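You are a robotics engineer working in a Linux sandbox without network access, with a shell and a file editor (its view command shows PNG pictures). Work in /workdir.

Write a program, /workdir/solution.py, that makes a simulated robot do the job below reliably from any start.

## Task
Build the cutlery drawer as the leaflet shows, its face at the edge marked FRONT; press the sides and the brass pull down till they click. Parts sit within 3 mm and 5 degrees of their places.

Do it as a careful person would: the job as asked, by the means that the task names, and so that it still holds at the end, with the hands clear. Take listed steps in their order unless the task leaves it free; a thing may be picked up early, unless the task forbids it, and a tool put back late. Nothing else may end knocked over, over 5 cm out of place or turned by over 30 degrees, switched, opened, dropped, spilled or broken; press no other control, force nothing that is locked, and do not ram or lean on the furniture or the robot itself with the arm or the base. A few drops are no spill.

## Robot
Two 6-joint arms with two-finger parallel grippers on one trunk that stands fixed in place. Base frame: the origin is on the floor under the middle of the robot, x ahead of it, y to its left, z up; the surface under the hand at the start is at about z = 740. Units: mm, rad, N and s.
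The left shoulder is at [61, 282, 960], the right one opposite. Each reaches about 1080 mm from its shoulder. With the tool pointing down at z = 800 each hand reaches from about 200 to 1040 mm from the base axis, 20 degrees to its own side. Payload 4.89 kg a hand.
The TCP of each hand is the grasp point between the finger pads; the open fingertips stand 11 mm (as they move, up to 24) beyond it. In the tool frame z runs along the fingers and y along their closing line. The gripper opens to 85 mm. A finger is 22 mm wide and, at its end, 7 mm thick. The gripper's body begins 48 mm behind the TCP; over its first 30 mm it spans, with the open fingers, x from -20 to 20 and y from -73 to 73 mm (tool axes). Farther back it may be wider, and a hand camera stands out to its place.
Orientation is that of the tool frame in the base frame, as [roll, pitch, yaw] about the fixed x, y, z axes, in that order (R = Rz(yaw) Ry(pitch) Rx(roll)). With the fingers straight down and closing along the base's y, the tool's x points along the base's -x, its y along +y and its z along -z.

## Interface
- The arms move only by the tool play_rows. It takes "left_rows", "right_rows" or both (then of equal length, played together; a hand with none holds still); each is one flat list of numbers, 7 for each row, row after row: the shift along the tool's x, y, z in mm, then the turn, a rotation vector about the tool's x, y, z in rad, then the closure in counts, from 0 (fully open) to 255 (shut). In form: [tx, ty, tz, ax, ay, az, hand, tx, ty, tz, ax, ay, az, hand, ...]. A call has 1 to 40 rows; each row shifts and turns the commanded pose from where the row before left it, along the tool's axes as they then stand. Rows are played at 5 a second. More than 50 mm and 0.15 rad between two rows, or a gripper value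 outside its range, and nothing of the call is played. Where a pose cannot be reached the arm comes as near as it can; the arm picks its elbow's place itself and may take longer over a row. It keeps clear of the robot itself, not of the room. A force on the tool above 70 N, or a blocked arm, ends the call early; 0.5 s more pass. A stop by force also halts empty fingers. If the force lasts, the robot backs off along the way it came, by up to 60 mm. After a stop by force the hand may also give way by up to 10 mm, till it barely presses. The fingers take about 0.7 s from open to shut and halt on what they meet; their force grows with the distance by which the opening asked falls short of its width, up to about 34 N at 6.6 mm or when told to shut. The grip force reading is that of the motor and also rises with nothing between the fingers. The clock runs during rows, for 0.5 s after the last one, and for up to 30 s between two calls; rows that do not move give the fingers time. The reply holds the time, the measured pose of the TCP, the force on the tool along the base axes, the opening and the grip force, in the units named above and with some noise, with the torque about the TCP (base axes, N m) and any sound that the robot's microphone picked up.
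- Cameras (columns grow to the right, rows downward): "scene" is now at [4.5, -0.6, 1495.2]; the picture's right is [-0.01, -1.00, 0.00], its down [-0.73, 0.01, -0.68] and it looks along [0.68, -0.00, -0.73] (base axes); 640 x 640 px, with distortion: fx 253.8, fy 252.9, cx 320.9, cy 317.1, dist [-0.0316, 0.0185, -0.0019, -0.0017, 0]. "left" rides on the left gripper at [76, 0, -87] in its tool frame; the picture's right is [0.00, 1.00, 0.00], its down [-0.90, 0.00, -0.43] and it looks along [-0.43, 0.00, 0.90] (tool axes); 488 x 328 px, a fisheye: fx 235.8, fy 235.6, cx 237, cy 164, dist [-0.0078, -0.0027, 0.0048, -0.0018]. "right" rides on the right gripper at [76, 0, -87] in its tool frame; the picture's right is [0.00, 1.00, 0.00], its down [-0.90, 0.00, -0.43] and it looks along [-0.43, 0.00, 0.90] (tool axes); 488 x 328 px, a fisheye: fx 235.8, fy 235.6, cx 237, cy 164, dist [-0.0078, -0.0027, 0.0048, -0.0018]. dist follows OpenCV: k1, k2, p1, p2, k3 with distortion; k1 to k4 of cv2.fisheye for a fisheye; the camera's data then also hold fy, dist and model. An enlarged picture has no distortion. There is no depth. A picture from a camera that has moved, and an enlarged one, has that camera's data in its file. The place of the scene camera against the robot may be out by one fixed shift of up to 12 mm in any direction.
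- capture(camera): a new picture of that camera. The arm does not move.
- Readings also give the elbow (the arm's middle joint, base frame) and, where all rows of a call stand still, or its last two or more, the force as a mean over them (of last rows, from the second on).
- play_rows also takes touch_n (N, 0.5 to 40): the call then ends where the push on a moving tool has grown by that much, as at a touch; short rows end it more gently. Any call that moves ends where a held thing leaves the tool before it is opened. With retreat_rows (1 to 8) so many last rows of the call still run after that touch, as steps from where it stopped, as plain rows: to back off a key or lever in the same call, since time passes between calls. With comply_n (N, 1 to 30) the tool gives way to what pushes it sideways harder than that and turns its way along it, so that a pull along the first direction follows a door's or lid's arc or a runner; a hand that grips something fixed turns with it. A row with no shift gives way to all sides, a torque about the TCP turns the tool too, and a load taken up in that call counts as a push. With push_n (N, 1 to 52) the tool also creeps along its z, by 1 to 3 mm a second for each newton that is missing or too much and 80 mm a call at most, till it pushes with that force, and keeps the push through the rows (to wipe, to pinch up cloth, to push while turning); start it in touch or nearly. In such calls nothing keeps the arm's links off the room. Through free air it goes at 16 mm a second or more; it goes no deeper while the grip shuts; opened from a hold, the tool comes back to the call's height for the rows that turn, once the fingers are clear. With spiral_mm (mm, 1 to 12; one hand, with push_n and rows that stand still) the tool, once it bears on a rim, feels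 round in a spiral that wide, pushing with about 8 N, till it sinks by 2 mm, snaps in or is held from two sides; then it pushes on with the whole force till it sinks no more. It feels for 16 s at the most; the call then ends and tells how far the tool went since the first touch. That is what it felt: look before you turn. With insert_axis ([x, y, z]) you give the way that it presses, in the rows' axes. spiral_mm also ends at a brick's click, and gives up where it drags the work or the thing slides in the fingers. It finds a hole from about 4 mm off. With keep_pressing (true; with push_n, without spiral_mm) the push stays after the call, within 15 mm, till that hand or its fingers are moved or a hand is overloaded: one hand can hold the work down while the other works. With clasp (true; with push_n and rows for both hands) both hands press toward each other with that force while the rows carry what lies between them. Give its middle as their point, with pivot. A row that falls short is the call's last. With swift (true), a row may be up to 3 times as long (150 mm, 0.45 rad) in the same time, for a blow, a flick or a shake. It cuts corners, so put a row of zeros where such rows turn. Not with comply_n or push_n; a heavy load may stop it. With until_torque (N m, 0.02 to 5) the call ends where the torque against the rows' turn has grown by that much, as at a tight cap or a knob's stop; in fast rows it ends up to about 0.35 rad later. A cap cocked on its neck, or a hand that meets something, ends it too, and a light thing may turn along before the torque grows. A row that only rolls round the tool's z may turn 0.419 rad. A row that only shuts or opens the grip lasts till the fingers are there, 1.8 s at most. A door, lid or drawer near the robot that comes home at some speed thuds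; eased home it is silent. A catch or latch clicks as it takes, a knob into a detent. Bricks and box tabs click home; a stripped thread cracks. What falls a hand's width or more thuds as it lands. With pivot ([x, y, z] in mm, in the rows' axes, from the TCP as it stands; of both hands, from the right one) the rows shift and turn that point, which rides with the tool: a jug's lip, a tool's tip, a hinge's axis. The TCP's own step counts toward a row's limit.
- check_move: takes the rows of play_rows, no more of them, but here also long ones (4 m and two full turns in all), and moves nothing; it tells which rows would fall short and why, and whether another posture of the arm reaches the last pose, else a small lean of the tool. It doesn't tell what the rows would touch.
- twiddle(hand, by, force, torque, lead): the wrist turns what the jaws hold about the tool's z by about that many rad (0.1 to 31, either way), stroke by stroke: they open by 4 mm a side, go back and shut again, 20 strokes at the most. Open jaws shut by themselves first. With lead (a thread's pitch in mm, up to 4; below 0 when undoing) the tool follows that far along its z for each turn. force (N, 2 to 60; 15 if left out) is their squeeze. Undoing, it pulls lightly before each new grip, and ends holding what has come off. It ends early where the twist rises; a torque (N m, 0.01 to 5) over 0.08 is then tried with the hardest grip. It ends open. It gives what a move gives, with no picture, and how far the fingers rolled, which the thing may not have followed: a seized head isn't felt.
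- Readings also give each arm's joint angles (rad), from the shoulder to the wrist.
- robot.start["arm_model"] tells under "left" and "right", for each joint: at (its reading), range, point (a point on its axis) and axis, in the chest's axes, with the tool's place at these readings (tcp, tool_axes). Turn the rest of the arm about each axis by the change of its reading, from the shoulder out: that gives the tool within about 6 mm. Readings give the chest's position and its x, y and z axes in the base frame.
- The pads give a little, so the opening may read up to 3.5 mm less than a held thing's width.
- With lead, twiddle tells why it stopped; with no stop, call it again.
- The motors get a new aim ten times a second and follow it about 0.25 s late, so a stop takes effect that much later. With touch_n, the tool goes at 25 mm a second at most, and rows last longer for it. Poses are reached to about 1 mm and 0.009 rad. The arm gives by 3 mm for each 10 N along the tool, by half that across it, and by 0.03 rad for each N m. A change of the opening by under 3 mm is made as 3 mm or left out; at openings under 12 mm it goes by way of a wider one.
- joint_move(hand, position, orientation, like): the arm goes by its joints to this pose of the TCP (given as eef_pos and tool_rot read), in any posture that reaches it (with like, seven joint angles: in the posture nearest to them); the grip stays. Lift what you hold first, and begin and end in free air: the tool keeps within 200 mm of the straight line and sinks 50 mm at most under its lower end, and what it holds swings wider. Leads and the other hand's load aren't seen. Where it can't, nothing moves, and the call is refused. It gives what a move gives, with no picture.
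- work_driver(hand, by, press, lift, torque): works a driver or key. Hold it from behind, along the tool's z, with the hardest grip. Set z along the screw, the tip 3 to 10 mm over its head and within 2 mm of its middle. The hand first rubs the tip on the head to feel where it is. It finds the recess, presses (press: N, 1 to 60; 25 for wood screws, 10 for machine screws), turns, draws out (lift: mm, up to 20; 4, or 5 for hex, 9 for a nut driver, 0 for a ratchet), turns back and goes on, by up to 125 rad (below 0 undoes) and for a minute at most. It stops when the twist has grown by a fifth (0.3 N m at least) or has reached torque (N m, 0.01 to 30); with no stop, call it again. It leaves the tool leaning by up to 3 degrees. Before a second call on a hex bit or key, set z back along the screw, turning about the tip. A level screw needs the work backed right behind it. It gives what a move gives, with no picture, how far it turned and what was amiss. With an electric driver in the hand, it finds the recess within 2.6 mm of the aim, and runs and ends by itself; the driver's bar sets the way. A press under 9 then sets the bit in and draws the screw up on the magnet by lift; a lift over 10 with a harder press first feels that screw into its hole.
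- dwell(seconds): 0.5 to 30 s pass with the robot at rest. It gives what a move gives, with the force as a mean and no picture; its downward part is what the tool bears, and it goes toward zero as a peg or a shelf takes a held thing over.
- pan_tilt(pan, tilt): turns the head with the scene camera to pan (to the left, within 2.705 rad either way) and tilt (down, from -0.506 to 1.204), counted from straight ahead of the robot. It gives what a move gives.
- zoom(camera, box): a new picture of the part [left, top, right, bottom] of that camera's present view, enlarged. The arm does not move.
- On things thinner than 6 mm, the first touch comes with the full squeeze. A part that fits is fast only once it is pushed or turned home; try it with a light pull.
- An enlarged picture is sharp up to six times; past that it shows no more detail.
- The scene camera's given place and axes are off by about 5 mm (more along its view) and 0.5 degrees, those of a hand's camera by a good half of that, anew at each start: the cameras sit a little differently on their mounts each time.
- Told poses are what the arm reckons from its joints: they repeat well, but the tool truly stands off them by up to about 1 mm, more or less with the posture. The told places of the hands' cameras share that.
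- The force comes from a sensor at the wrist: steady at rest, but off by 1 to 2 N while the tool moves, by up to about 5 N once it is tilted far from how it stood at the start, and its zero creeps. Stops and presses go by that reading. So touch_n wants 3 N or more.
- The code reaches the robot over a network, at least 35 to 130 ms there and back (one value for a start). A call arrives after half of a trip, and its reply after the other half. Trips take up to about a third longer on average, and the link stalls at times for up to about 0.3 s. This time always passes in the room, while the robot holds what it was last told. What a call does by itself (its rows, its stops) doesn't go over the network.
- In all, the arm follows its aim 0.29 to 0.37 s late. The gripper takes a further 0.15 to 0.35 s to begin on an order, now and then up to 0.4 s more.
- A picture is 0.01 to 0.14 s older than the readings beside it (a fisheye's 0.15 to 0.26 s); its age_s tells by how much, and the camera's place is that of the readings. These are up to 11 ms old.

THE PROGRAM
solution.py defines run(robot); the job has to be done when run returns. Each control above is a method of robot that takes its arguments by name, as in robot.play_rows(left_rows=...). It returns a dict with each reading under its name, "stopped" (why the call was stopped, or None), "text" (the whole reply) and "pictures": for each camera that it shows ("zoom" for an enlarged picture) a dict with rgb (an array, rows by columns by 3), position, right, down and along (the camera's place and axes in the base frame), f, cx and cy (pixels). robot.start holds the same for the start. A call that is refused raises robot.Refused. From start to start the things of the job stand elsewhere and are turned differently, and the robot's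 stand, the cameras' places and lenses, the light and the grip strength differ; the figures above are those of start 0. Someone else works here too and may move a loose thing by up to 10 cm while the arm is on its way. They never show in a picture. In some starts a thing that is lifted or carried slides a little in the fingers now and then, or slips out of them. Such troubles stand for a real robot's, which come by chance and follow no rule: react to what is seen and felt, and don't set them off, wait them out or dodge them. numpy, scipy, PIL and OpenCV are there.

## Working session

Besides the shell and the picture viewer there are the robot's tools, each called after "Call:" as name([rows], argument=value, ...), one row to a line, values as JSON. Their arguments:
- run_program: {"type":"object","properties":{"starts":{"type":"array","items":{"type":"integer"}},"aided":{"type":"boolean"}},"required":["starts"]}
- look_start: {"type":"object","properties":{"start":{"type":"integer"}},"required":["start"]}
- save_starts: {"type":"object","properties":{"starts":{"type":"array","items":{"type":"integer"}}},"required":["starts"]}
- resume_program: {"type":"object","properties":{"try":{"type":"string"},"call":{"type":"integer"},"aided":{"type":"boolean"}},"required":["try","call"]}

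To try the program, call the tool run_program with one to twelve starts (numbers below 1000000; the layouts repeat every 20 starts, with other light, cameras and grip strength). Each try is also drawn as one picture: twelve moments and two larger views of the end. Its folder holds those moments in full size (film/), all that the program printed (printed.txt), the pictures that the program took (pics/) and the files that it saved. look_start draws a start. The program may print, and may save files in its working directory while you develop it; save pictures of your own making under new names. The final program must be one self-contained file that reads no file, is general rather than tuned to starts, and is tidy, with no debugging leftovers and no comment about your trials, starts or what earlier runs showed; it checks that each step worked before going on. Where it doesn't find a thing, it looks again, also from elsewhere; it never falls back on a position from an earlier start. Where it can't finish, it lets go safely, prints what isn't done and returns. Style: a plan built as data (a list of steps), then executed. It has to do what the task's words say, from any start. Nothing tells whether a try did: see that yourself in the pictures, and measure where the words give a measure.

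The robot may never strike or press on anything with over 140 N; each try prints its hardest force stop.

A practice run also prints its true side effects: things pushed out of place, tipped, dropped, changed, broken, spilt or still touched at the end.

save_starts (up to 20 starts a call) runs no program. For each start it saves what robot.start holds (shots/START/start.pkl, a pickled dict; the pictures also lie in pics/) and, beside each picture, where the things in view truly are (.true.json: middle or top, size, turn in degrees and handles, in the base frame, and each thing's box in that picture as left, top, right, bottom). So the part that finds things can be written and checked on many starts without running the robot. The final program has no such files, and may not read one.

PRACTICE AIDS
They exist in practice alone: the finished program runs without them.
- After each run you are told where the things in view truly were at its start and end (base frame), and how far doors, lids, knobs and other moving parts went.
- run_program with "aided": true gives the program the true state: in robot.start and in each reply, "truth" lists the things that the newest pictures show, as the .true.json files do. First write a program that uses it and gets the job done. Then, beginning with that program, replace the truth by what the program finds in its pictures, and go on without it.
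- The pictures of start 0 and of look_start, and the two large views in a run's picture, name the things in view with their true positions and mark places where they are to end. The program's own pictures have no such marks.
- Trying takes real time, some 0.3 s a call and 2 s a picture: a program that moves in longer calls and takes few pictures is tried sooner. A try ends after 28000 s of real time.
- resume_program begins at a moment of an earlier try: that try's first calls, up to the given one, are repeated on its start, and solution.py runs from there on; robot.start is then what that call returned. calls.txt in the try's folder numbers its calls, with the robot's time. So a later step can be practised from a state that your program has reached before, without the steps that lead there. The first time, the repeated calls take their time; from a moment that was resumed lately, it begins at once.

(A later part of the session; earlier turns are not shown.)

```bash
cd /workdir && sed -n 105,142p src/70_planning.py; cat src/80_survey.py
```

```text
    goal: np.ndarray
    cost: float


def ways_to_hold(arms, obstacles, part):
    """The ways to take the part where it is, the firmest first; or the way it is held."""
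    arm = holder(arms, part)
    if arm:
        yield Transfer(arm, replace(arm.grasp, tool=inverse(arm.hold), cost=0.0), part.pose, 0.0)
        return
    spot = Spot(part.shape, part.pose, obstacles)
    for grasp, arm in itertools.product(grasps_from_above(part), arms):
        cost = grasp.cost + spot.cost(arm, grasp)
        if np.isfinite(cost):
            yield Transfer(arm, grasp, part.pose, cost)


def ways_to_seat(arms, obstacles, name, goal):
    """The ways to hold a part at its goal, or at a pose that is alike."""
    for turn in SHAPES[name].symmetries:
        yield from ways_to_hold(arms, obstacles, Part(name, goal @ turn))


def plan_transfer(arms, world, part, goal, holds=None):
    """The best way to take the part to the goal, or to a pose that is alike; or None."""
    obstacles = world.obstacles(without=[part])
    spots = [Spot(part.shape, goal @ turn, obstacles) for turn in part.shape.symmetries]
    best = Transfer(None, None, None, np.inf)
    for hold in ways_to_hold(arms, obstacles, part) if holds is None else holds:
        arm, grasp = hold.arm, hold.grasp
        if grasp.cost > best.cost:
            break
        for spot in spots:
            turns = [arm.posture(pose @ grasp.tool).turn for pose in (part.pose, spot.pose)]
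            cost = hold.cost + spot.cost(arm, grasp) + 0.15 * abs(turns[1] - turns[0])
            if cost < best.cost:
                best = Transfer(arm, grasp, spot.pose, cost)
    return best if best.arm else None
# ---------------------------------------------------------------------------------------------
# Finding things
# ---------------------------------------------------------------------------------------------

SURE, LIKELY, DOUBTFUL = 0.72, 0.6, 0.48
FLOATING = (12.0, 12.0, 12.0, 0.01, 0.01, 0.06)
CLOSE = (4.0, 4.0, 2.0, 0.03, 0.03, 0.04)
STANDING = (6.0, 6.0, 0.05, 0.002, 0.002, 0.06)
SLIDING = (5.0, 5.0, 0.3, 0.001, 0.001, 0.03)
POSTURE_ERROR = (0.7, 0.7, 0.6, 0.0005, 0.0005, 0.001)
SEARCH_ORDER = ("inner front", "back", "face", "till", "right side", "left side", "cross divider",
                "long divider", "short divider", "pull")


def usual_rests(name):
    """How the part stands on the table or in a rack."""
    half = SHAPES[name].half
    return [shift(z=TABLE + floor + half[2]) for floor in (0, RACK_FLOOR)[:1 + (half[1] < 10)]]


def odd_rests(name, floors):
    """How the thing may lie or lean, rolled about its length or with one end raised, at these
    heights above the table."""
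    shape = SHAPES[name]
    rolls = np.arange(4 if len(shape.symmetries) > 2 else 8) * np.pi / 4
    slopes = [slope for slope in np.minimum((12, 30) / shape.half[0], 0.72) if slope > 0.19]
    slopes += [-slope for slope in slopes if len(shape.symmetries) < 4]
    turns = [spin(X, roll) for roll in rolls]
    turns += [spin(Y, np.arcsin(slope)) @ turn for slope in slopes for turn in turns[::2]]
    return [shift(z=TABLE + floor - shape.boxes.at(turn).lowest()) @ turn
            for turn in turns for floor in floors]


def rivals(world, part):
    """The names of the parts, not yet found, that this one may be taken for."""
    return [other.name for other in world.parts
            if other.pose is None and other.name == LOOKALIKES.get(part.name)]


def search(world, part, pictures, rests, spread, region):
    """The best finding of the part in a region of the table, or None."""
    known = world.solids(without=[part]).grown(1.5)
    poses = candidates(pictures, part.shape, rests, spread, known, region, 6)
    return identify(part.name, poses, pictures, spread, known, rivals(world, part))


def search_upright(world, part, pictures, region):
    return search(world, part, pictures, usual_rests(part.name), RESTING, region)


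def unexplained(world, part, pictures):
    """The pictures without the edges of the other things that are known."""
    others = world.edges(without=[part]), world.solids(without=[part, world.leaflet])
    return [picture.without(*others, world.leaflet.boxes()) for picture in pictures]


def search_fallen(world, part, pictures, region):
    pictures = unexplained(world, part, pictures)
    return search(world, part, pictures, odd_rests(part.name, (4,)), LEANING, region)


def tiles(cell):
    """Enlarged pictures of the whole table."""
    (front, right), (_, left) = cell.world.table
    return [cell.from_afar(np.array([front + 270, y, TABLE]), 280)
            for y in np.linspace(right + 190, left - 190, 5)]


def sweep(cell):
    """Pictures from the hands, of one piece of the table after the other."""
    for x, y in ((780, 350), (780, -350), (1000, -380), (1000, 380), (560, 400), (560, 0),
                 (560, -400), (950, 0), (850, -600), (850, 600)):
        place = np.array([x, y, TABLE])
        picture = cell.view(cell.nearest(place)[0], place, 330)
        if picture:
            yield picture


def ink(picture, pose, known):
    """The shares of print and of hidden spots on the strip where the word FRONT would be."""
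    points = carry(pose, np.mgrid[-70:70:1.0, -105:-65:1.0, 6:7].transpose(1, 2, 3, 0)[:, :, 0])
    pixels = picture.project(points)
    hidden = (known + picture.arms.grown(4)).hide(picture.eye, points.reshape(-1, 3))
    seen = picture.shows(pixels) & ~hidden.reshape(points.shape[:2])
    light = picture.sample(picture.smooth.mean(2), pixels)
    ground = cv2.morphologyEx(light, cv2.MORPH_CLOSE, np.ones((11, 11), np.uint8))
    return np.mean(seen & (light < 0.87 * ground)), np.mean(~seen)


def turn_to_front(world, pictures):
    """Turn the bottom's frame so that the printed edge is its front; returns whether the print
    itself was seen."""
    known = world.solids(without=[world.bottom]).grown(5)
    poses = [world.bottom.pose, world.bottom.pose @ HALF_TURN["z"]]
    shares = np.array([np.mean([ink(picture, pose, known) for picture in pictures], 0)
                       for pose in poses])
    world.bottom.pose = poses[np.argmax(shares @ (1, 0.01))]
    return shares[:, 0].max() > 0.015


def lying(pose):
    """The bottom's pose, laid flat on the table."""
    return shift(*pose[:2, 3], TABLE + SHAPES["bottom"].half[2]) @ spin(Z, heading(pose))


def fit_hand_mounts(pictures, pose):
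    """Fit the bottom, from this pose on, and the mounts of the hands' cameras to the pictures."""
    shape, estimate = SHAPES["bottom"], Estimate(pose, (15, 15, 0.3, 0.001, 0.001, 0.05))
    mounts = list(dict.fromkeys(picture.mount for picture in pictures))
    for mount in mounts:
        mount.adjust(-mount.change)
    sightings = [Sighting(picture, shape, estimate, Boxes()) for picture in pictures]
    fit(sightings, [estimate], (30, 15, 8))
    fit(sightings, [estimate, *mounts], (8, 4, 2))
    for sighting in sightings:
        sighting.estimate = Estimate(estimate.pose, POSTURE_ERROR)
    fit(sightings, [*(sighting.estimate for sighting in sightings), *mounts], (4, 2, 1))
    return judge(pictures, shape, estimate.pose, Boxes())


def calibrate(cell, far_pictures):
    """Find the bottom, and on it how the cameras sit on their mounts.  Returns the pictures."""
    world, bottom, scene = cell.world, cell.world.bottom, cell.mounts["scene"]
    seen = search(world, bottom, far_pictures, usual_rests("bottom"), FLOATING, world.table)
    if not seen or seen.score < 0.3:
        raise Setback("the drawer's bottom isn't to be seen")
    bottom.pose = lying(seen.pose)
    views = [cell.view(arm, bottom.pose[:3, 3], distance, arm.sign * turn) for arm in cell.arms
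             for distance, turn in ((330, -0.3), (280, -1.4), (250, 0.9))]
    pictures = [picture for picture in views if picture]
    crosswise = bottom.pose, bottom.pose @ spin(Z, np.pi / 2)
    finding = fit_hand_mounts(
        pictures, max(crosswise, key=lambda pose: fit_hand_mounts(pictures, pose).evidence))
    if finding.score < 0.3:
        raise Setback("the hands' cameras don't show the drawer's bottom where it seemed to be")
    bottom.pose = finding.pose
    scene.adjust(np.r_[(bottom.pose - seen.pose)[:3, 3] @ cell.overview.told[:3, :3], 0, 0, 0])
    fit([Sighting(picture, bottom.shape, Estimate(bottom.pose, RESTING), Boxes())
         for picture in far_pictures], [scene], (8, 4, 2, 1))
    return pictures


def find_leaflet(world, picture):
    """The leaflet leans away from the robot; find where its white foot meets the table."""
    half = world.leaflet.shape.half
    rest = shift(z=TABLE + 6) @ spin(X, -0.62) @ shift(z=half[2])
    rim = np.array([(x, 0, -1) for x in np.linspace(-1, 1, 12)]
                   + [(x, 0, z) for x in (-1, 1) for z in np.linspace(-0.9, -0.5, 4)])
    turns = np.array([spin(Z, yaw - np.pi / 2) @ rest for yaw in np.linspace(-0.3, 0.3, 13)])
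    (front, right), (rear, left) = world.table
    places = np.mgrid[front + 200:rear:10, right + 250:left - 250:15, 0:1].reshape(3, -1).T
    rates = np.zeros((len(turns), len(places)))
    for (colour, margin), (row, turn) in itertools.product((("white", -8), ("table", 12)),
                                                           enumerate(turns)):
        pixels = picture.project(places[:, None] + carry(turn, rim * (half + margin)))
        rates[row] += picture.sample(np.uint8(picture.colours[colour]), pixels).mean(1)
    row, column = np.unravel_index(rates.argmax(), rates.shape)
    pose = shift(*places[column]) @ turns[row]
    finding = refine([picture], world.leaflet.shape, pose, RESTING, Boxes(), (12, 6))
    world.leaflet.pose = finding.pose


def sunk(world, part, pictures, above):
    """The finding of the part somewhere straight under a pose, or None."""
    known = world.solids(without=[part])
    poses = (raised(squared(above), -drop) for drop in range(0, 200, 5))
    poses = itertools.takewhile(
        lambda pose: clearance(part.shape.boxes.at(pose), known.grown(-3)) > -3, poses)
    poses = sorted(poses, key=lambda pose: -judge(pictures, part.shape, pose, known).score)
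    return identify(part.name, poses[:3], pictures, LEANING, known, rivals(world, part))


def improved(world, part, pictures, finding, gain):
    """A part may be fitted along some of its edges only; vary its pose while that gains enough."""
    known = world.solids(without=[part]).grown(1.5)
    while finding and 0.35 < finding.score < 0.88 - gain:
        poses = variations(pictures, part.shape, finding.pose, known)
        other = identify(part.name, poses, pictures, LEANING, known, rivals(world, part))
        if not other or other.score < finding.score + gain or other.merit < finding.merit:
            break
        finding = other
    return finding


def refit_neighbours(world, pictures, place):
    """Fit the loose parts round a place anew: what has fallen there may have pushed them."""
    for part in world.loose:
        if np.linalg.norm(part.pose[:2, 3] - place[:2]) < 200:
            known = world.solids(without=[part]).grown(1.5)
            finding = refine(pictures, part.shape, part.pose, CLOSE, known, (5.0, 2.5, 1.2, 0.8))
            before = judge(pictures, part.shape, part.pose, known)
            if finding.score > max(LIKELY, before.score + 0.1):
                part.pose = finding.pose


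def search_around(world, part, pictures, near, before):
    """The best finding of a part that stands, or has fallen, near a pose; or None.  The newest
    pictures are searched, also without what is known, and the finding before is weighed anew."""
    if part.last_pose is not None:
        refit_neighbours(world, pictures, near[:3, 3])
    shape, known = part.shape, world.solids(without=[part]).grown(1.5)
    region, drawer = world.around(near[:3, 3], 260), world.drawer().boxes.at(world.bottom.pose)
    by_drawer = len(world.built) > 1 and shape.hull.at(near).gap(drawer, 150) < 150
    rests = odd_rests(part.name, (4, 22, 57, 80) if by_drawer else (4, 22))
    remainders = unexplained(world, part, pictures)
    poses = [before.pose] if before else []
    for views in (pictures, remainders):
        guesses = candidates(views[-3:], shape, rests, LEANING, known, region, 400)
        poses += list(agreed(views, shape, guesses, known, 5))
    standing = search_upright(world, part, pictures, region)
    findings = [sunk(world, part, remainders, near),
                standing and judge(remainders, shape, standing.pose, known),
                identify(part.name, poses, remainders, LEANING, known, rivals(world, part))]
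    log('   found', [f and (round(f.score, 2), round(f.merit)) for f in findings])
    return improved(world, part, remainders, likeliest(findings), 0.03)


def look_for(cell, part, near):
    """Look for a part near a pose, from more and more sides and each time at the best finding
    so far; returns whether it was found."""
    place, pictures, finding = np.r_[near[:2, 3], TABLE + 20], [], None
    for choice, turn, least in ((0, 0.0, SURE), (0, 1.3, LIKELY), (1, 0.0, LIKELY),
                                (0, -1.3, DOUBTFUL)):
        arm = cell.nearest(place)[choice]
        picture = cell.view(arm, place, 300, turn)
        if picture:
            close_by = surroundings(place, part.shape.half[0] + 90)
            pictures += [picture, cell.zoom(arm.side, picture, close_by),
                         cell.from_afar(place, 260)]
            finding = search_around(cell.world, part, pictures, near, finding)
            if finding and finding.score > 0.4:
                in_view = np.linalg.norm(finding.pose[:3, 3] - place) < 100
                if cell.world.accept(part, finding, least if in_view else SURE):
                    return True
                place = finding.pose[:3, 3]
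    return False


def find_parts(cell, pictures):
    """Find the missing parts, the plainest first.  What is unsure is looked at from close by."""
    world, more = cell.world, sweep(cell)

    def missing():
        return [part for name in SEARCH_ORDER for part in world.parts
                if part.name == name and part.pose is None]

    for count in (2, 4, 4):
        pictures = pictures + list(itertools.islice(more, count if missing() else 0))
        for part in missing():
            world.accept(part, search_upright(world, part, pictures, world.table), SURE)
        for part in missing():
            finding = search_upright(world, part, pictures, world.table)
            if not world.accept(part, finding, SURE):
                finding = likeliest([finding, search_fallen(world, part, pictures, world.table)])
                if finding and not world.accept(part, finding, SURE) and finding.score > 0.4:
                    look_for(cell, part, finding.pose)


def rack_goes_on(slot, pictures, known):
    """Whether the pictures show the long edges of a rack at this slot."""
    along = slot.axes[0][:, 0]
    points = slot.centres[0] + RACK_HEIGHT / 2 * Z + np.outer(np.linspace(-50, 50, 12), along)
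    edges = Edges(points, np.tile(along, (12, 1)), np.tile(20 * Z, (12, 2, 1)), np.zeros(12, bool))
    clarities = [picture.match(seen, 10)[2] for picture in pictures
                 for seen in [picture.visible(edges, known)] if len(seen.points)]
    return len(clarities) > 0 and np.concatenate(clarities).mean() > 0.6


def map_racks(world, pictures):
    """Note the racks under the parts, with their empty slots."""
    known = world.solids().grown(12)
    for slot in (rack_slot(part.shape, part.pose) for part in world.loose):
        if not len(slot) or slot.gap(world.bottom.boxes()) < -5:
            continue
        world.racks += slot
        for step in (-20 * slot.axes[0][:, 1], 20 * slot.axes[0][:, 1]):
            beyond = (slot.at(shift(*(count * step))) for count in range(1, 6))
            world.racks += joined(itertools.takewhile(
                lambda empty: rack_goes_on(empty, pictures, known), beyond))


def map_table(world, pictures):
    """Note how far the table's top reaches."""
    xs, ys = np.arange(300.0, 1400.0, 10.0), np.arange(-950.0, 951.0, 10.0)
    spots = np.stack(np.meshgrid(xs, ys, [TABLE], indexing="ij"), -1)[:, :, 0]
    bare = np.zeros(spots.shape[:2], np.uint8)
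    for picture in pictures:
        pixels = picture.project(spots)
        bare |= picture.shows(pixels) & picture.sample(np.uint8(picture.colours["table"]), pixels)
    bare = cv2.morphologyEx(bare, cv2.MORPH_OPEN, np.ones((4, 4), np.uint8))
    labels = cv2.connectedComponents(bare)[1]
    top = (labels > 0) & (np.bincount(labels.ravel())[labels] > 400)
    rows, columns = xs[top.sum(1) > 15], ys[top.sum(0) > 12]
    if min(len(rows), len(columns)) < 40:
        raise Setback("the table isn't to be seen")
    world.table = np.array([[rows[0] + 22, columns[0]], [rows[-1], columns[-1]]])


def survey(cell):
    """Find everything on the table."""
    world = cell.world
    for arm in cell.arms:
        cell.rest(arm)
    whole = cell.from_afar(np.array([750.0, 0.0, TABLE]), 760)
    map_table(world, [whole])
    far_pictures = tiles(cell)
    near_pictures = calibrate(cell, far_pictures)
    map_table(world, [whole])
    find_leaflet(world, whole)
    find_parts(cell, far_pictures + near_pictures[::3])
    turn_to_front(world, near_pictures)
    map_racks(world, far_pictures)


def find(cell, part):
    """Find a part that isn't where it was: first near there, then anywhere."""
    if part.last_pose is None or not look_for(cell, part, part.last_pose):
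        for arm in cell.arms:
            cell.rest(arm)
        find_parts(cell, tiles(cell))
    if part.pose is None:
        raise Setback(f"the {part.name} isn't to be seen")


def find_lost(cell):
    for part in cell.world.parts:
        if part.pose is None and part.last_pose is not None:
            find(cell, part)


def confirm(world, part, pictures, least, earlier=()):
    """Measure a loose part from close by, and make sure that it is what and where it was: that
    it scores the least that is asked in the newest pictures."""
    twins = [other for other in world.loose if other.name == LOOKALIKES.get(part.name)]
    known, before = world.solids(without=[part]).grown(1.5), part.pose
    names = [twin.name for twin in twins]
    starts = (before, CLOSE), (world.settled(part.shape, squared(before)), STANDING)
    finding, square = (identify(part.name, [pose], [*earlier, *pictures], spread, known, names)
                       for pose, spread in starts)
    if square and (not finding or square.score > finding.score - 0.05):
        finding = square
    if finding and not earlier:
        finding = improved(world, part, pictures, finding, max(0.14, SURE - finding.score))
    log('   scores', finding and (round(finding.score, 2), round(judge(pictures, part.shape, finding.pose, known).score, 2)))
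    if not finding or judge(pictures, part.shape, finding.pose, known).score < least:
        for unsure in [part] + ([] if finding else twins):
            unsure.lose()
        raise Setback(f"the {part.name} isn't where it was")
    part.pose = nearest_alike(part.shape, world.settled(part.shape, finding.pose), before)
    if apart(part.shape, part.pose, before) > 12:
        raise Setback(f"the {part.name} stands otherwise than it seemed")


def measure_drawer(world, pictures, mounts=()):
    """Fit the drawer, as far as it is built, and the given mounts to the pictures; search them
    if the drawer has moved.  Returns its sightings."""
    shape, before = world.drawer(), lying(world.bottom.pose)
    known = world.solids(without=world.built).grown(3)
    finding = refine(pictures, shape, before, SLIDING, known, (5.0, 2.5, 1.2, 0.8), mounts)
    if finding.score < SURE:
        poses = candidates(pictures, shape, usual_rests("bottom"), RESTING, known,
                           world.around(before[:3, 3], 330), 4)
        poses = [lying(nearest_alike(shape, pose, before)) for pose in poses]
        poses += [before @ shift(*way) for way in 12 * np.array([X, -X, Y, -Y])]
        finding = max([finding] + [refine(pictures, shape, pose, SLIDING, known) for pose in poses],
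                      key=lambda found: found.score)
    log('   drawer %.2f' % finding.score)
    close_by = judge(pictures[:1], shape, finding.pose, known)
    world.drawer_doubted = max(finding.score, close_by.score) < 0.4
    if world.drawer_doubted:
        raise Setback("the drawer isn't where it was")
    world.set_drawer(lying(finding.pose))
    estimate = Estimate(world.bottom.pose, SLIDING)
    return [Sighting(picture, shape, estimate, known) for picture in pictures]


def look_at_drawer(cell):
    """Measure the drawer from above, or from afar if no hand gets there; returns the pictures."""
    place = cell.world.bottom.pose[:3, 3]
    views = (cell.view(arm, place, 290) for arm in cell.nearest(place))
    pictures = [next(filter(None, views), None) or cell.from_afar(place, 300)]
    measure_drawer(cell.world, pictures)
    return pictures


@dataclass
class Refit:
    """A way to fit a part anew: how far the fit may stray, the changes to start it from, round
    by round, and the rating that makes a wider one needless."""
    spread: tuple
    rounds: list
    enough: float = SURE

    def apply(self, part, pictures, known, pivot):
        """How well the pictures bear out the best fit, and its sightings."""
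        best = part.pose
        for changes in self.rounds:
            fits = []
            for change in changes:
                estimate = Estimate(pivot @ change @ inverse(pivot) @ best, self.spread, pivot)
                sightings = [Sighting(picture, part.shape, estimate, known) for picture in pictures]
                fit(sightings, [estimate])
                score = judge(pictures, part.shape, estimate.pose, known).score
                fits.append((score - apart(part.shape, estimate.pose, part.pose) / 800, sightings))
            rating, sightings = max(fits, key=lambda fitted: fitted[0])
            best = sightings[0].estimate.pose
        return rating, sightings


def measure_part(world, part, pictures, pivot, refits, drawer):
    """Fit the part about the pivot, more and more widely while it fits badly, and then together
    with the drawer's sightings and the cameras' mounts.  A wider fit counts only if it is better
    on the whole and hardly worse in any picture.  Returns how well the part fits."""
    known, rating, shares = world.solids(without=[part]).grown(0.5), -np.inf, 0.0
    for refit in refits:
        new_rating, new_sightings = refit.apply(part, pictures, known, pivot)
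        new_shares = np.array([judge([picture], part.shape, new_sightings[0].estimate.pose,
                                     known).score for picture in pictures])
        if new_rating > rating + 0.08 and np.all(new_shares > shares - 0.18):
            rating, sightings, shares = new_rating, new_sightings, new_shares
        if rating > refit.enough:
            break
    unknowns = [estimate for sighting in sightings + drawer
                for estimate in (sighting.estimate, sighting.picture.mount)]
    fit(sightings + drawer, list(dict.fromkeys(unknowns)))
    part.pose = sightings[0].estimate.pose
    if drawer:
        world.set_drawer(level(drawer[0].estimate.pose))
    return rating
```

```bash
cd /workdir && cat src/85_skills.py src/60_world.py
```

```text
# ---------------------------------------------------------------------------------------------
# What the hands do
# ---------------------------------------------------------------------------------------------

def slid(sinks, tilts):
    """The fit of a load that may have sunk and turned between the pads."""
    return Refit((1.5, 0.7, 4.0, 0.0005, 0.05, 0.0005),
                 [[shift(z=-sink) @ spin(Y, tilt) for sink in sinks for tilt in tilts],
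                  [shift(along) for along in (0, -2.5, 2.5)]])


STILL_HELD = Refit((0.4, 0.05, 0.6, 0.0005, 0.002, 0.0005), [[shift()]], DOUBTFUL)
SLID = slid((0, 6), (0, -0.07, 0.07, -0.18, 0.18))
SLID_FAR = slid((-6, 0, 6, 12, 18), (0, -0.1, 0.1, -0.26, 0.26))
SEATED = Refit((1.5, 1.5, 4.0, 0.03, 0.03, 0.01),
               [[shift(z=rise) for rise in (0, 5, 11)] + [shift(y=off) for off in (-9, -4, 4, 9)]])
NUDGES = ((0, 0), (0, 0), (0, -1.5), (0, 1.5), (2, 0), (-2, 0), (0, -2.8), (0, 2.8))
SHAKES = ((0, 0, -1), (1.2, 0, -1.5), (0, 1.2, -1.5), (-1.2, 0, -2), (0, -1.2, -2), (0, 0, -3),
          (0, 0, -4.5))
SHOWING_ROOM = ((0, 0), (40, 0), (0, 40), (40, 80), (100, 80), (170, 80))
LOOK_DISTANCE = 110.0
GIVE = 0.26
FIRM, GENTLE = 50.0, 12.0


def stand_off(cell, tool, opening):
    """The tool's pose, backed off till the fingers, open or shut, are clear of everything."""
    obstacles, fingers = cell.world.obstacles(), gripper_boxes(opening) + gripper_boxes(0)
    poses = [tool @ shift(z=-back) for back in np.arange(15.0, 120.0, 3.0)]
    return next((pose for pose in poses if fingers.at(pose).gap(obstacles) > 6), poses[-1])


def close_on(arm, part, grasp):
    """Slide the open fingers over the part and shut them on it."""
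    start = arm.aim
    met = arm.touch(part.pose @ grasp.tool, 8)
    if not met:
        arm.set_opening(0)
    if met or abs(arm.opening - grasp.width) > 3.5:
        arm.set_opening(grasp.opening)
        arm.move(start, step=15.0)
        raise Setback(f"the {arm.side} hand got no hold of the {part.name}")
    error = difference(arm.pose, part.pose @ grasp.tool) * (1, 0, 1, 0, 1, 0)
    arm.load, arm.grasp = part, grasp
    arm.hold = inverse(grasp.tool @ make_pose(error[:3], error[3:]))


def take(cell, arm, part, grasp):
    """Look at the part from some way off and from close by, then take hold of it."""
    arm.set_opening(grasp.opening)
    cell.travel(arm, within_reach(arm, part.pose @ grasp.tool @ shift(z=-LOOK_DISTANCE)))
    pictures, least = cell.close_ups(arm, part), 0.3 if holder(cell.arms, part) else 0.42
    confirm(cell.world, part, pictures, least)
    cell.travel(arm, stand_off(cell, part.pose @ grasp.tool, grasp.opening))
    confirm(cell.world, part, cell.close_ups(arm, part), least, earlier=pictures)
    arm.move(stand_off(cell, part.pose @ grasp.tool, grasp.opening))
    close_on(arm, part, grasp)


def let_go(cell, arm):
    """Open the fingers and draw them off the part."""
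    arm.load = None
    arm.set_opening(arm.grasp.opening)
    arm.move(stand_off(cell, arm.aim, arm.grasp.opening), step=15.0)


def lift(cell, arm):
    """Raise the load straight up till it is free."""
    part, start = arm.load, arm.aim
    height = free_height(part.boxes(), cell.world.obstacles(without=[part]), 6.0) + 10
    if arm.touch(raised(start, height), 15):
        arm.touch(start, 15)
        let_go(cell, arm)
        raise Setback(f"the {part.name} is stuck")


def pick(cell, transfer, part):
    """Pick the part up, unless the arm holds it already."""
    if transfer.arm.load is not part:
        cell.engage(transfer.arm)
        take(cell, transfer.arm, part, transfer.grasp)
        lift(cell, transfer.arm)


def show_load(cell, arm):
    """If the scene camera sees a thin load edge on, turn it; returns whether it was turned."""
    place, obstacles = arm.load.pose[:3, 3], cell.world.obstacles(without=[arm.load])
    sight = unit(cell.overview.eye - place)
    if arm.grasp.width > 20 or abs(arm.aim[:3, 1] @ sight) > 0.4:
        return False
    for (inward, rise), turn in itertools.product(SHOWING_ROOM, (0.5, -0.5, 0.8, -0.8, 1.2, -1.2)):
        nearer = place + inward * toward_base(arm, place) + rise * Z
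        pose = shift(*nearer) @ spin(Z, turn) @ shift(*-place) @ arm.aim
        posture = arm.posture(pose)
        if (abs(pose[:3, 1] @ sight) > 0.5 and clearance(arm.moving().at(pose), obstacles) > 12
                and posture.easy and abs(posture.turn - arm.posture(arm.aim).turn) < 2):
            cell.travel(arm, pose)
            return True
    return False


def measure_load(cell, arm, with_drawer=False, edge_on=False):
    """Measure how the load sits between the pads, along which it may have slid."""
    world, part, tool = cell.world, arm.load, arm.pose
    pictures = cell.close_ups(arm, part, [part, *world.built] if with_drawer else [part])
    drawer = measure_drawer(world, pictures, [pictures[-1].mount]) if with_drawer else []
    pivot = tool @ shift(z=6) @ spin(Y, np.arctan2(tool[2, 0], tool[2, 2]))
    refits = [STILL_HELD, SLID, SLID_FAR] if edge_on else [SLID, SLID_FAR]
    measure_part(world, part, pictures, pivot, refits, drawer)
    arm.hold = inverse(tool) @ part.pose


def set_down(cell, arm, goal):
    """Carry the load to a place on the table and leave it there."""
    part = arm.load
    cell.travel(arm, raised(goal, TRAVEL_MARGIN + 5) @ inverse(arm.hold))
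    show_load(cell, arm)
    measure_load(cell, arm)
    cell.travel(arm, raised(goal, 8) @ inverse(arm.hold))
    arm.touch(raised(goal, -6) @ inverse(arm.hold), 4)
    part.pose = goal
    let_go(cell, arm)


def hand_over(cell, part, giver, meeting, taker):
    """Pass the part from one hand to the other."""
    pick(cell, giver, part)
    cell.travel(giver.arm, meeting @ inverse(giver.arm.hold))
    measure_load(cell, giver.arm)
    expected = part.pose
    try:
        take(cell, taker.arm, part, taker.grasp)
    finally:
        part.pose = expected if part.pose is None else part.pose
        giver.arm.hold = inverse(giver.arm.pose) @ part.pose
    let_go(cell, giver.arm)
    cell.travel(giver.arm, giver.arm.aim @ shift(z=-50))
    cell.rest(giver.arm)


def line_up(cell, arm, tool_at, height):
    """Bring the load to this height over its seat, and correct its place by sight."""
    world, part = cell.world, arm.load
    cell.travel(arm, tool_at(height + 20))
    edge_on = show_load(cell, arm)
    measure_load(cell, arm, with_drawer=True)
    if edge_on:
        cell.travel(arm, tool_at(height + 20))
    for _ in range(4):
        arm.move(tool_at(height))
        expected = inverse(world.bottom.pose) @ part.pose
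        measure_load(cell, arm, with_drawer=True, edge_on=edge_on)
        if apart(part.shape, inverse(world.bottom.pose) @ part.pose, expected) < 1.5:
            break
    arm.move(tool_at(height))


def ease_down(arm, tool_at, way, free):
    """Lower the load through heights and offsets, and at the last one give way to what pushes it
    aside.  Returns how much harder it is borne than when it hung free."""
    for _ in range(4):
        poses = [tool_at(*place) for place in way for _ in range(2)]
        if arm.play(poses + poses[-1:] * 4, touch_n=20):
            return np.inf
        push, way = arm.force - free, way[-1:]
        log('   rim', way[0][0], 'force', push, arm.link.readings[arm.side + "_moment"])
        if np.hypot(*push[:2]) < 1.1:
            break
        arm.hold = inverse(arm.aim) @ shift(*-unit(push * (1, 1, 0))) @ arm.aim @ arm.hold
    return push[2]


def pass_rim(arm, tool_at, rim):
    """Ease the load past a rim, shaking it a little, and in a deep groove also past its taper;
    returns whether it goes freely."""
    arm.play([arm.aim] * 6)
    free, shakes = arm.force, [(rim + z, x, y) for x, y, z in SHAKES]
    return (not arm.touch(tool_at(rim + 1.5), 8) and ease_down(arm, tool_at, shakes, free) < 1.4
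            and (rim < 40 or ease_down(arm, tool_at, [(rim - 7,), (rim - 10,)], free) < 6))


def insert(cell, arm, step, seat):
    """Hold the load over its seat, line it up by sight and lower it in.  If it catches on a rim,
    try again, later also a little aside."""
    world, part, top = cell.world, arm.load, step.rims[0]

    def tool_at(height, x=0.0, y=0.0):
        over = shift(x, y - step.lead * np.clip(height / top, 0, 1), height)
        return world.bottom.pose @ over @ seat @ shift(*nudge) @ inverse(arm.hold)

    cell.engage(arm)
    for nudge in NUDGES:
        line_up(cell, arm, tool_at, top + 5)
        seen = arm.hold
        if all(pass_rim(arm, tool_at, rim) for rim in step.rims):
            if step.rub:
                arm.touch(tool_at(1), 5)
                arm.play([tool_at(1, step.rub * x) for x in (0, 0.5, 1, 1, 0, -1, -1, -1, 0, 0)])
            arm.touch(tool_at(-3), 20 if part.shape.catches else 10)
        short = (inverse(world.bottom.pose) @ part.pose)[2, 3] - seat[2, 3]
        log('   short %.1f' % short, nudge)
        if cell.clicked or short < min(step.rims[-1] / 2, 12):
            return let_go(cell, arm)
        arm.hold = seen
        arm.move(raised(arm.aim, top + 20 - short), step=14.0)
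    world.drawer_doubted = True
    raise Setback(f"the {part.name} doesn't go in")


def fingertip_on(cell, places, dragged=()):
    """Set shut fingertips on the first of the places; returns their arm and its force reading
    from before the touch."""
    plan = plan_fingertip(cell.arms, places, cell.world.obstacles(without=dragged))
    if plan is None:
        raise Setback("no hand reaches the place to press on")
    arm, pose = plan
    cell.engage(arm)
    arm.set_opening(0)
    if arm.opening > 3.5:
        arm.set_opening(arm.opening + 18)
        raise Setback(f"something is still between the fingers of the {arm.side} hand")
    cell.travel(arm, raised(pose, 15))
    free = arm.force
    if not arm.touch(raised(pose, -12), 5):
        arm.move(raised(pose, 15))
        raise Setback("there was nothing to press on")
    return arm, free


def press(cell, part, place, force):
    """Press on a place on the part's top, harder and harder up to the force or till it clicks.
    The push is aimed into the bottom, so as not to lever the drawer.  Returns the tool's pose."""
    bottom, point = cell.world.bottom.pose, carry(part.pose, (*place, part.shape.half[2]))
    foot = carry(bottom, np.clip(carry(inverse(bottom), point), -123, 123) * (1, 1, 0))
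    arm, free = fingertip_on(cell, [point])
    start, latched = arm.aim, cell.link.latched
    excess = gripper_boxes(0).at(start).gap(part.boxes())
    log('   excess at touch %.1f' % excess)
    if excess > 3.2:
        part.pose = raised(part.pose, excess)
        raise Setback(f"the {part.name} stands higher than it seemed")
    for _ in range(12):
        push = arm.force - free
        wanted = min(push[2] + 20, force + 7) * unit(point - foot)
        log('   pressing', arm.pose[:3, 3] - start[:3, 3], arm.aim[:3, 3] - start[:3, 3], push, 'wanted', wanted)
        if (push[2] > force or cell.link.latched != latched
                or arm.play([shift(*(GIVE * (push - wanted))) @ arm.aim] * 3)):
            break
    pressed = arm.pose
    log('   pressed', arm.pose[:3, 3] - start[:3, 3], arm.force - free, 'excess %.1f' % gripper_boxes(0).at(pressed).gap(part.boxes()))
    arm.move(start, raised(start, 15), step=15.0)
    return pressed


def click_home(cell, parts):
    """Press on the first of the parts, and on all of them if a catch has popped open, till all
    catches hold; returns whether they do."""
    parts = [part for part in parts if part.shape.catches]
    suspects = parts if cell.link.popped else parts[:1]
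    for part, place in ((part, place) for part in suspects for place in part.shape.catches):
        if cell.link.latched < len(parts):
            press(cell, part, place, FIRM)
    return cell.link.latched >= len(parts)


def drag(cell, part, place, way, force):
    """Draw a part over the table with the fingertips, which press on a place on its top."""
    arm, _ = fingertip_on(cell, np.linspace(place, place + way, 6), [part])
    poses = arm.way(arm.aim, shift(*way) @ arm.aim, max(5.0, np.linalg.norm(way) / 36))
    arm.play([arm.aim] * 3 + poses, push_n=force, touch_n=force + 18)
    part.pose = shift(*way) @ part.pose
    arm.move(raised(arm.aim, 30), step=15.0)


def inspect(cell, part, seat):
    """Look at a part in its seat; returns its shift and turn from there."""
    world, place = cell.world, part.pose[:3, 3]
    arm = min(cell.arms, key=lambda arm: np.linalg.norm(arm.aim[:3, 3] - place))
    if np.linalg.norm(arm.aim[:3, 3] - place) < 150:
        cell.travel(arm, within_reach(arm, arm.aim @ shift(z=-60)))
    else:
        cell.view(arm, place, 220)
    pictures = cell.close_ups(arm, part, [part, *world.built])
    drawer = measure_drawer(world, pictures, [pictures[-1].mount])
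    part.pose = world.bottom.pose @ seat
    score = measure_part(world, part, pictures, part.pose, [SEATED], drawer)
    if score < 0.35 and not cell.clicked:
        part.lose()
        raise Setback(f"the {part.name} isn't in its seat")
    log('   off', (difference(part.pose, world.bottom.pose @ seat) * K6).round(1))
    return difference(part.pose, world.bottom.pose @ seat)


def get_clear(cell):
    """Raise the hands that are low."""
    world = cell.world
    for arm in cell.arms:
        arm.aim = arm.pose
        boxes = arm.moving().at(arm.aim)
        if boxes.lowest() < TABLE + 110:
            height = free_height(boxes, world.obstacles(without=[arm.load]), 8.0)
            arm.touch(raised(arm.aim, height + (0 if arm.load else 15)), 15)
        if not arm.load and arm.aim[2, 3] < TABLE + 140:
            cell.travel(arm, within_reach(arm, raised(arm.aim, TABLE + 150 - arm.aim[2, 3])))


# ---------------------------------------------------------------------------------------------
# What is known of the things on the table
# ---------------------------------------------------------------------------------------------

RACK_FLOOR, RACK_HEIGHT = 10.0, 22.0


def seat(name, x, y, foot=12.0, yaw=0.0):
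    """A part's pose in the bottom's frame: x to the right, y away from the edge marked FRONT."""
    return shift(x, y, foot - 6 + SHAPES[name].half[2]) @ spin(Z, yaw)


@dataclass(eq=False)
class Part:
    """A thing with its pose, None while that isn't known, its seat once it is built in, and the
    directions in which it wouldn't be dragged."""
    name: str
    pose: np.ndarray = None
    seat: np.ndarray = None
    last_pose: np.ndarray = None
    snags: tuple = ()

    @property
    def shape(self):
        return SHAPES[self.name]

    def boxes(self):
        return self.shape.boxes.at(self.pose)

    def lose(self):
        self.last_pose, self.pose, self.seat = self.pose, None, None


def joined(boxes):
    return sum(boxes, Boxes())


def upright(shape, pose):
    """Of the poses that leave the shape alike, the one whose z points most upward."""
    return max((pose @ turn for turn in shape.symmetries), key=lambda alike: round(alike[2, 2], 1))


def squared(pose):
    """The pose, turned so that the axis that is nearest to the upright is truly upright."""
    axis = pose[:3, np.abs(pose[2, :3]).argmax()]
    turn = np.cross(axis * np.sign(axis[2]), Z)
    return moved_to(spin(unit(turn), np.arcsin(np.linalg.norm(turn))) @ pose, pose[:3, 3])


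def nearest_alike(shape, pose, other):
    """Of the poses that leave the shape alike, the one nearest to the other."""
    likes = (pose @ turn for turn in shape.symmetries)
    return min(likes, key=lambda alike: apart(shape, alike, other))


def apart(shape, pose, other):
    """How far the shape's corners move, at the most, from one pose to the other."""
    corners = shape.hull.corners()[0]
    return np.linalg.norm(carry(pose, corners) - carry(other, corners), axis=1).max()


def rack_slot(shape, pose):
    """The piece of rack under a part that stands in one."""
    foot = pose[2, 3] - shape.half[2] - TABLE
    if abs(pose[2, 2]) < 0.999 or abs(foot - RACK_FLOOR) > 3.5 or shape.half[1] > 10:
        return Boxes()
    length, width = min(shape.half[0] + 5, 66), shape.half[1] + 8
    slot = Boxes.spans((-length, length, -width, width, 0, RACK_HEIGHT))
    return slot.at(shift(*pose[:2, 3], TABLE) @ spin(Z, heading(pose)))


class World:
    """The parts, the leaflet, the racks and the table's extent."""

    def __init__(self, names):
        self.bottom, self.leaflet = Part("bottom", seat=np.eye(4)), Part("leaflet")
        self.parts = [self.bottom] + [Part(name) for name in names]
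        self.racks, self.drawer_doubted = Boxes(), False
        self.table = np.array([[400.0, -650.0], [1300.0, 650.0]])

    @property
    def built(self):
        return [part for part in self.parts if part.seat is not None]

    @property
    def loose(self):
        return [part for part in self.parts if part.seat is None and part.pose is not None]

    def next_part(self, name):
        """A part of this name that isn't built in yet."""
        return next(part for part in self.parts if part.name == name and part.seat is None)

    def solids(self, without=()):
        """The boxes of the parts and the leaflet."""
        boxes = joined(part.boxes() for part in self.parts
                       if part.pose is not None and part not in without)
        if self.leaflet.pose is None or self.leaflet in without:
            return boxes
        foot = self.leaflet.pose @ shift(z=-self.leaflet.shape.half[2])
        prop = Boxes.spans((-215, 215, 80, 220, 0, 110)).at(
            shift(*foot[:3, 3]) @ spin(Z, heading(foot)))
        return boxes + self.leaflet.boxes().grown(10) + prop

    def edges(self, without=()):
        return sum((part.shape.edges.at(part.pose) for part in self.parts
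                    if part.pose is not None and part not in without), self.bottom.shape.edges[:0])

    def obstacles(self, without=()):
        return self.solids(without) + self.racks

    def racked(self, part):
        slot = rack_slot(part.shape, part.pose)
        return len(slot) > 0 and slot.grown(-6).gap(self.racks) < 0

    def on_table(self, boxes, margin):
        return within(self.table + [[margin], [-margin]], boxes.corners()).all()

    def settled(self, shape, pose):
        """The pose, set squarely on the table or in a rack if it nearly is, and never too low."""
        square, corners = squared(pose), shape.boxes.at(pose).corners()
        rests = [shift(z=TABLE + floor - shape.hull.at(square).lowest()) @ square
                 for floor in (0, RACK_FLOOR)]
        rest = min(rests, key=lambda rest: apart(shape, rest, pose))
        if apart(shape, rest, pose) < 5.5:
            return rest
        return shift(z=np.max(TABLE - corners[within(self.table, corners), 2], initial=0)) @ pose

    def accept(self, part, finding, least):
        """Note a finding that scores well enough; returns whether the part's pose is known."""
        if finding and finding.score >= least:
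            part.pose = upright(part.shape, self.settled(part.shape, finding.pose))
        return part.pose is not None

    def around(self, place, distance):
        """The region of the table that lies round a place."""
        return np.clip(place[:2] + [[-distance], [distance]], *self.table)

    def set_drawer(self, pose):
        for part in self.built:
            part.pose = pose @ part.seat

    def drawer(self):
        """The bottom and what is built on it, as one shape without the edges in its joints."""
        shape = copy.copy(self.bottom.shape)
        solids = [part.shape.boxes.at(part.seat) for part in self.built]
        shape.boxes, shape.edges = joined(solids), shape.edges[:0]
        for index, part in enumerate(self.built):
            edges = part.shape.edges.at(part.seat)
            others = joined(solids[:index] + solids[index + 1:]).grown(1.5)
            shape.edges += edges[~others.contain(edges.points)]
        return shape

    def imagined(self):
        """A copy to try plans in."""
        other = copy.copy(self)
        other.parts = [copy.copy(part) for part in self.parts]
        other.bottom = other.parts[0]
        return other
```

```bash
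cd /workdir && cat dev/hooks.py dev/hooks2.py dev/x_a.py dev/build.sh dev/x_drop.py; awk '$2>680 && $2<880' runs/034_start229/calls.txt | awk '{printf "%s:%s:%s ", $1,$2,substr($4,1,4)}'
```

```text
# ---- development hooks (never part of the final program) ----
import time, pickle, traceback
np.set_printoptions(precision=2, suppress=True, linewidth=200)
K6 = np.array([1, 1, 1, 1e3, 1e3, 1e3])
NAMES={'drawer bottom':'bottom','drawer back':'back','drawer face':'face','top till':'till','left drawer side':'left side','right drawer side':'right side','edge pull':'pull'}
LOG = open("log.txt", "w")
def log(*a):
    print(*a, file=LOG, flush=True)
def true_parts(truth):
    out=[]
    for t in truth:
        n=NAMES.get(t['name'],t['name'])
        if n not in SHAPES: continue
        P=shift(*t['centre'])@spin(Z,np.radians(t['yaw']))
        if 'side' in n: P=P@spin(Z,np.pi/2)@shift(z=4.5)
        if n=='face': P=P@shift(y=-11.5,z=0.5)
        if n=='cross divider' and t.get('tilt',0)>60: P=P@spin(X,np.pi/2)
        out.append((n,P,t))
    return out
def err(part, truth):
    es=[difference(part.pose@S,P) for n,P,t in true_parts(truth) if n==part.name for S in (part.shape.symmetries if part.name!='bottom' else [np.eye(4)])]
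    return min(es,key=lambda e:np.linalg.norm(e[:3])+50*np.linalg.norm(e[3:])) if es else None
# ---- tracing ----
CELL = []
def _truth(): return CELL[0].link.readings.get('truth') or []
def _now(): return '%.0f' % CELL[0].link.readings['time_s']
CALLS=[0]
_call = Link.call
def _call2(self, control, **a):
    CALLS[0] += 1
    r = _call(self, control, **a)
    h = r['text'].partition('heard:')[2].strip()
    if h or (r['stopped'] and 'as was asked' not in r['stopped']): log('   call', CALLS[0], control, '|', (r['stopped'] or '')[:90], '| heard', h)
    return r
Link.call = _call2
_init = Cell.__init__
def _init2(self, *a):
    _init(self, *a); CELL.append(self)
Cell.__init__ = _init2
SHOTS = []
_pic = Cell.picture
def _pic2(self, data, camera):
    p = _pic(self, data, camera); p.data, p.cam, p.n = data, camera, CALLS[0]; return p
Cell.picture = _pic2
def trace(name, after=None):
    f = globals()[name]
    @__import__('functools').wraps(f)
    def g(*a, **k):
        log(f'[{_now()}s #{CALLS[0]} cpu{time.process_time():.0f}]', name, *[getattr(x, 'name', None) or getattr(x, 'part', None) or getattr(x, 'side', '') for x in a if not isinstance(x,(Cell,World))])
        r = f(*a, **k)
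        if after: after(r, *a)
        return r
    globals()[name] = g
def _e(part):
    e = err(part, _truth()) if part.pose is not None else None
    return None if e is None else (e * K6).round(1)
def _snap(tag, world, part, pictures):
    pickle.dump(dict(tag=tag, part=world.parts.index(part), last=part.last_pose, truth=_truth(), pics=[(p.data, p.cam, p.mount.pose, (p.arms.centres, p.arms.axes, p.arms.halves)) for p in pictures],
        parts=[(p.name, p.pose, p.seat) for p in world.parts + [world.leaflet]], racks=(world.racks.centres, world.racks.axes, world.racks.halves), table=world.table, tools=[a.pose for a in CELL[0].arms]), open(f'snap_{CALLS[0]:03d}_{tag}.pkl', 'wb'))
_confirm = confirm
def confirm(world, part, pictures, least, earlier=()):
    b = part.pose; _snap('confirm', world, part, [*earlier, *pictures])
    _confirm(world, part, pictures, least, earlier)
    log('   confirm', (difference(part.pose, b) * K6).round(1), 'err', _e(part))
_mp = measure_part
def measure_part(world, part, pictures, pivot, searches, drawer):
    b = part.pose; _snap('measure', world, part, pictures)
    r = _mp(world, part, pictures, pivot, searches, drawer)
    e = err(world.bottom, _truth())
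    log('   part %.2f' % r, (difference(part.pose, b) * K6).round(1), 'err', _e(part), *(['drawer', (difference(world.bottom.pose, LASTB[0]) * K6).round(1)[[0,1,5]], 'err', None if e is None else e[:3].round(1)] if drawer else []))
    return r
_sa = search_around
def search_around(world, part, pictures, near, before):
    keep, part.last_pose = part.last_pose, near; _snap('find', world, part, pictures); part.last_pose = keep
    r = _sa(world, part, pictures, near, before)
    if r: log('   at', r.pose[:3,3], 'up', r.pose[2,:3], 'err', _e(Part(part.name, r.pose)))
    return r
LASTB=[None]
_md = measure_drawer
def measure_drawer(world, pictures, *a):
    LASTB[0] = world.bottom.pose
    return _md(world, pictures, *a)
for _n in ('survey', 'prepare', 'build_in', 'find', 'look_for', 'pick', 'set_down', 'insert', 'press', 'inspect', 'drag', 'hand_over', 'get_clear', 'park', 'secure'):
    if _n in globals(): trace(_n)
def _state(cell):
    w = cell.world
    return dict(parts=[(p.pose, p.seat, p.last_pose) for p in w.parts + [w.leaflet]], racks=(w.racks.centres, w.racks.axes, w.racks.halves), table=w.table,
        mounts={k: m.pose for k, m in cell.mounts.items()}, closures=[a.closure for a in cell.arms], aims=[a.aim for a in cell.arms], start=START[0])
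START = []
_persist = persist
def persist(cell, action, *a):
    index = next((i for i, p in enumerate(PLAN) if p[1] is action and p[2:] == a), len(PLAN))
    log(f'STEP {index} #{CALLS[0]}', a[0].part if a else '')
    pickle.dump(dict(_state(cell), index=index, calls=CALLS[0]), open(f'state_{index:02d}.pkl', 'wb'))
    return _persist(cell, action, *a)
PLAN = [(n, globals()[f.__name__], *a) for n, f, *a in PLAN]
RESUME, STOP_AT, LOST = None, None, None
_run0 = run
def _run(robot):
    if not RESUME:
        START.append({k: v for k, v in robot.start.items() if k != 'truth'})
        return _run0(robot)
    s = pickle.load(open(f'/workdir/runs/{RESUME[0]}/state_{RESUME[1]:02d}.pkl', 'rb')); START.append(s['start'])
    now = dict(robot.start); robot.start = {**s['start'], **now, 'pictures': s['start']['pictures'], 'arm_model': s['start']['arm_model']}
    cell = Cell(robot, [st.part for st in ASSEMBLY]); w = cell.world; CALLS[0] = s['calls']
    for p, v in zip(w.parts + [w.leaflet], s['parts']): p.pose, p.seat, p.last_pose = v
    w.racks, w.table = Boxes(*s['racks']), s['table']
    for k, m in cell.mounts.items(): m.pose = m.prior = s['mounts'][k]
    cell.link.latched = sum(bool(p.shape.catches) for p in w.built)
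    for a, c, aim in zip(cell.arms, s['closures'], s['aims']): a.closure, a.aim = c, aim
    if LOST:
        CALLS[0] = LOST[0]; p = w.next_part(LOST[1]); p.pose = shift(*LOST[2]); p.lose()
        for a in cell.arms: a.aim, a.closure = a.pose, int(round(255 * (1 - min(a.opening / 85, 1))))
        get_clear(cell)
    for _, action, *a in PLAN[s['index']:STOP_AT]:
        if persist(cell, action, *a): break
def run(robot):
    try:
        _run(robot)
    except Exception:
        log(traceback.format_exc()); print('EXC', traceback.format_exc()[-300:])
    log('end', _now(), CALLS[0], 'cpu', time.process_time())
RESUME=('028_start28',2); STOP_AT=4; LOST=(188,'left side',(825,173,850))
#!/bin/bash
# usage: build.sh [extra files appended]
cd /workdir; cat src/[0-9]*.py "$@" > solution.py; python3 -m py_compile solution.py
# ---- practice only: let parts fall while they are carried, to exercise the recovery ----
DROP = dict(rng=None, done=set(), chance={'face': 0.9, 'pull': 0.5, 'till': 0.6}, other=0.3)
_play0 = Arm.play
def _play_drop(self, poses, **options):
    if DROP['rng'] is None:
        DROP['rng'] = np.random.default_rng(int(abs(self.link.readings['right_eef_pos'][0] * 1000 + CELL[0].overview.eye[2] * 77)))
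    rng, part = DROP['rng'], self.load
    if part and not options and len(poses) >= 5 and id(part) not in DROP['done'] and len(CELL[0].world.loose) < 14:
        DROP['done'].add(id(part))
        if rng.random() < DROP['chance'].get(part.name, DROP['other']):
            k = int(rng.integers(1, len(poses)))
            poses = (poses + poses[-1:] * 3)[:k + 2]
            rows, aims = self.rows(poses[-40:])
            for row in rows[-3:]: row[6] = int(255 * (1 - (self.grasp.width + 7) / 85))
            self.link.call('play_rows', **{f'{self.side}_rows': sum(rows, [])})
            self.aim = self.pose
            self.link.call('play_rows', **{f'{self.side}_rows': [0, 0, 0, 0, 0, 0, 255]})
            log('   TESTDROP', part.name, (self.pose @ self.hold)[:3, 3], 'opening', self.opening)
            self.follow_load('')
            return None
    return _play0(self, poses, **options)
Arm.play = _play_drop
ATTEMPTS = 7
406:680.3:play 407:683.8:play 408:684.9:play 409:685.0:capt 410:686.4:play 411:686.5:capt 412:687.7:play 413:689.6:play 414:691.1:play 415:693.2:play 416:696.6:play 417:697.7:play 418:697.8:capt 419:697.9:zoom 420:700.9:play 421:701.0:capt 422:701.1:zoom 423:703.4:play 424:705.4:play 425:706.3:play 426:710.6:play 427:712.9:play 428:714.9:play 429:718.0:play 430:722.3:play 431:724.0:play 432:725.8:play 433:727.1:play 434:728.4:play 435:728.5:capt 436:728.5:zoom 437:737.0:play 438:738.1:play 439:739.4:play 440:743.5:play 441:744.6:play 442:746.2:play 443:751.4:play 444:752.7:play 445:753.8:play 446:755.7:play 447:757.0:play 448:759.8:play 449:761.5:play 450:761.6:capt 451:761.7:zoom 452:761.7:zoom 453:779.7:play 454:779.8:capt 455:779.9:zoom 456:780.0:zoom 457:801.9:play 458:807.8:play 459:808.9:play 460:810.4:play 461:810.5:capt 462:810.6:zoom 463:810.6:zoom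 464:840.1:play 465:841.2:play 466:844.9:play 467:845.0:capt 468:845.0:zoom 469:845.1:zoom 470:876.5:play 471:876.6:zoom 472:876.6:zoom 473:876.7:zoom 474:876.8:zoom 475:876.9:zoom 
```

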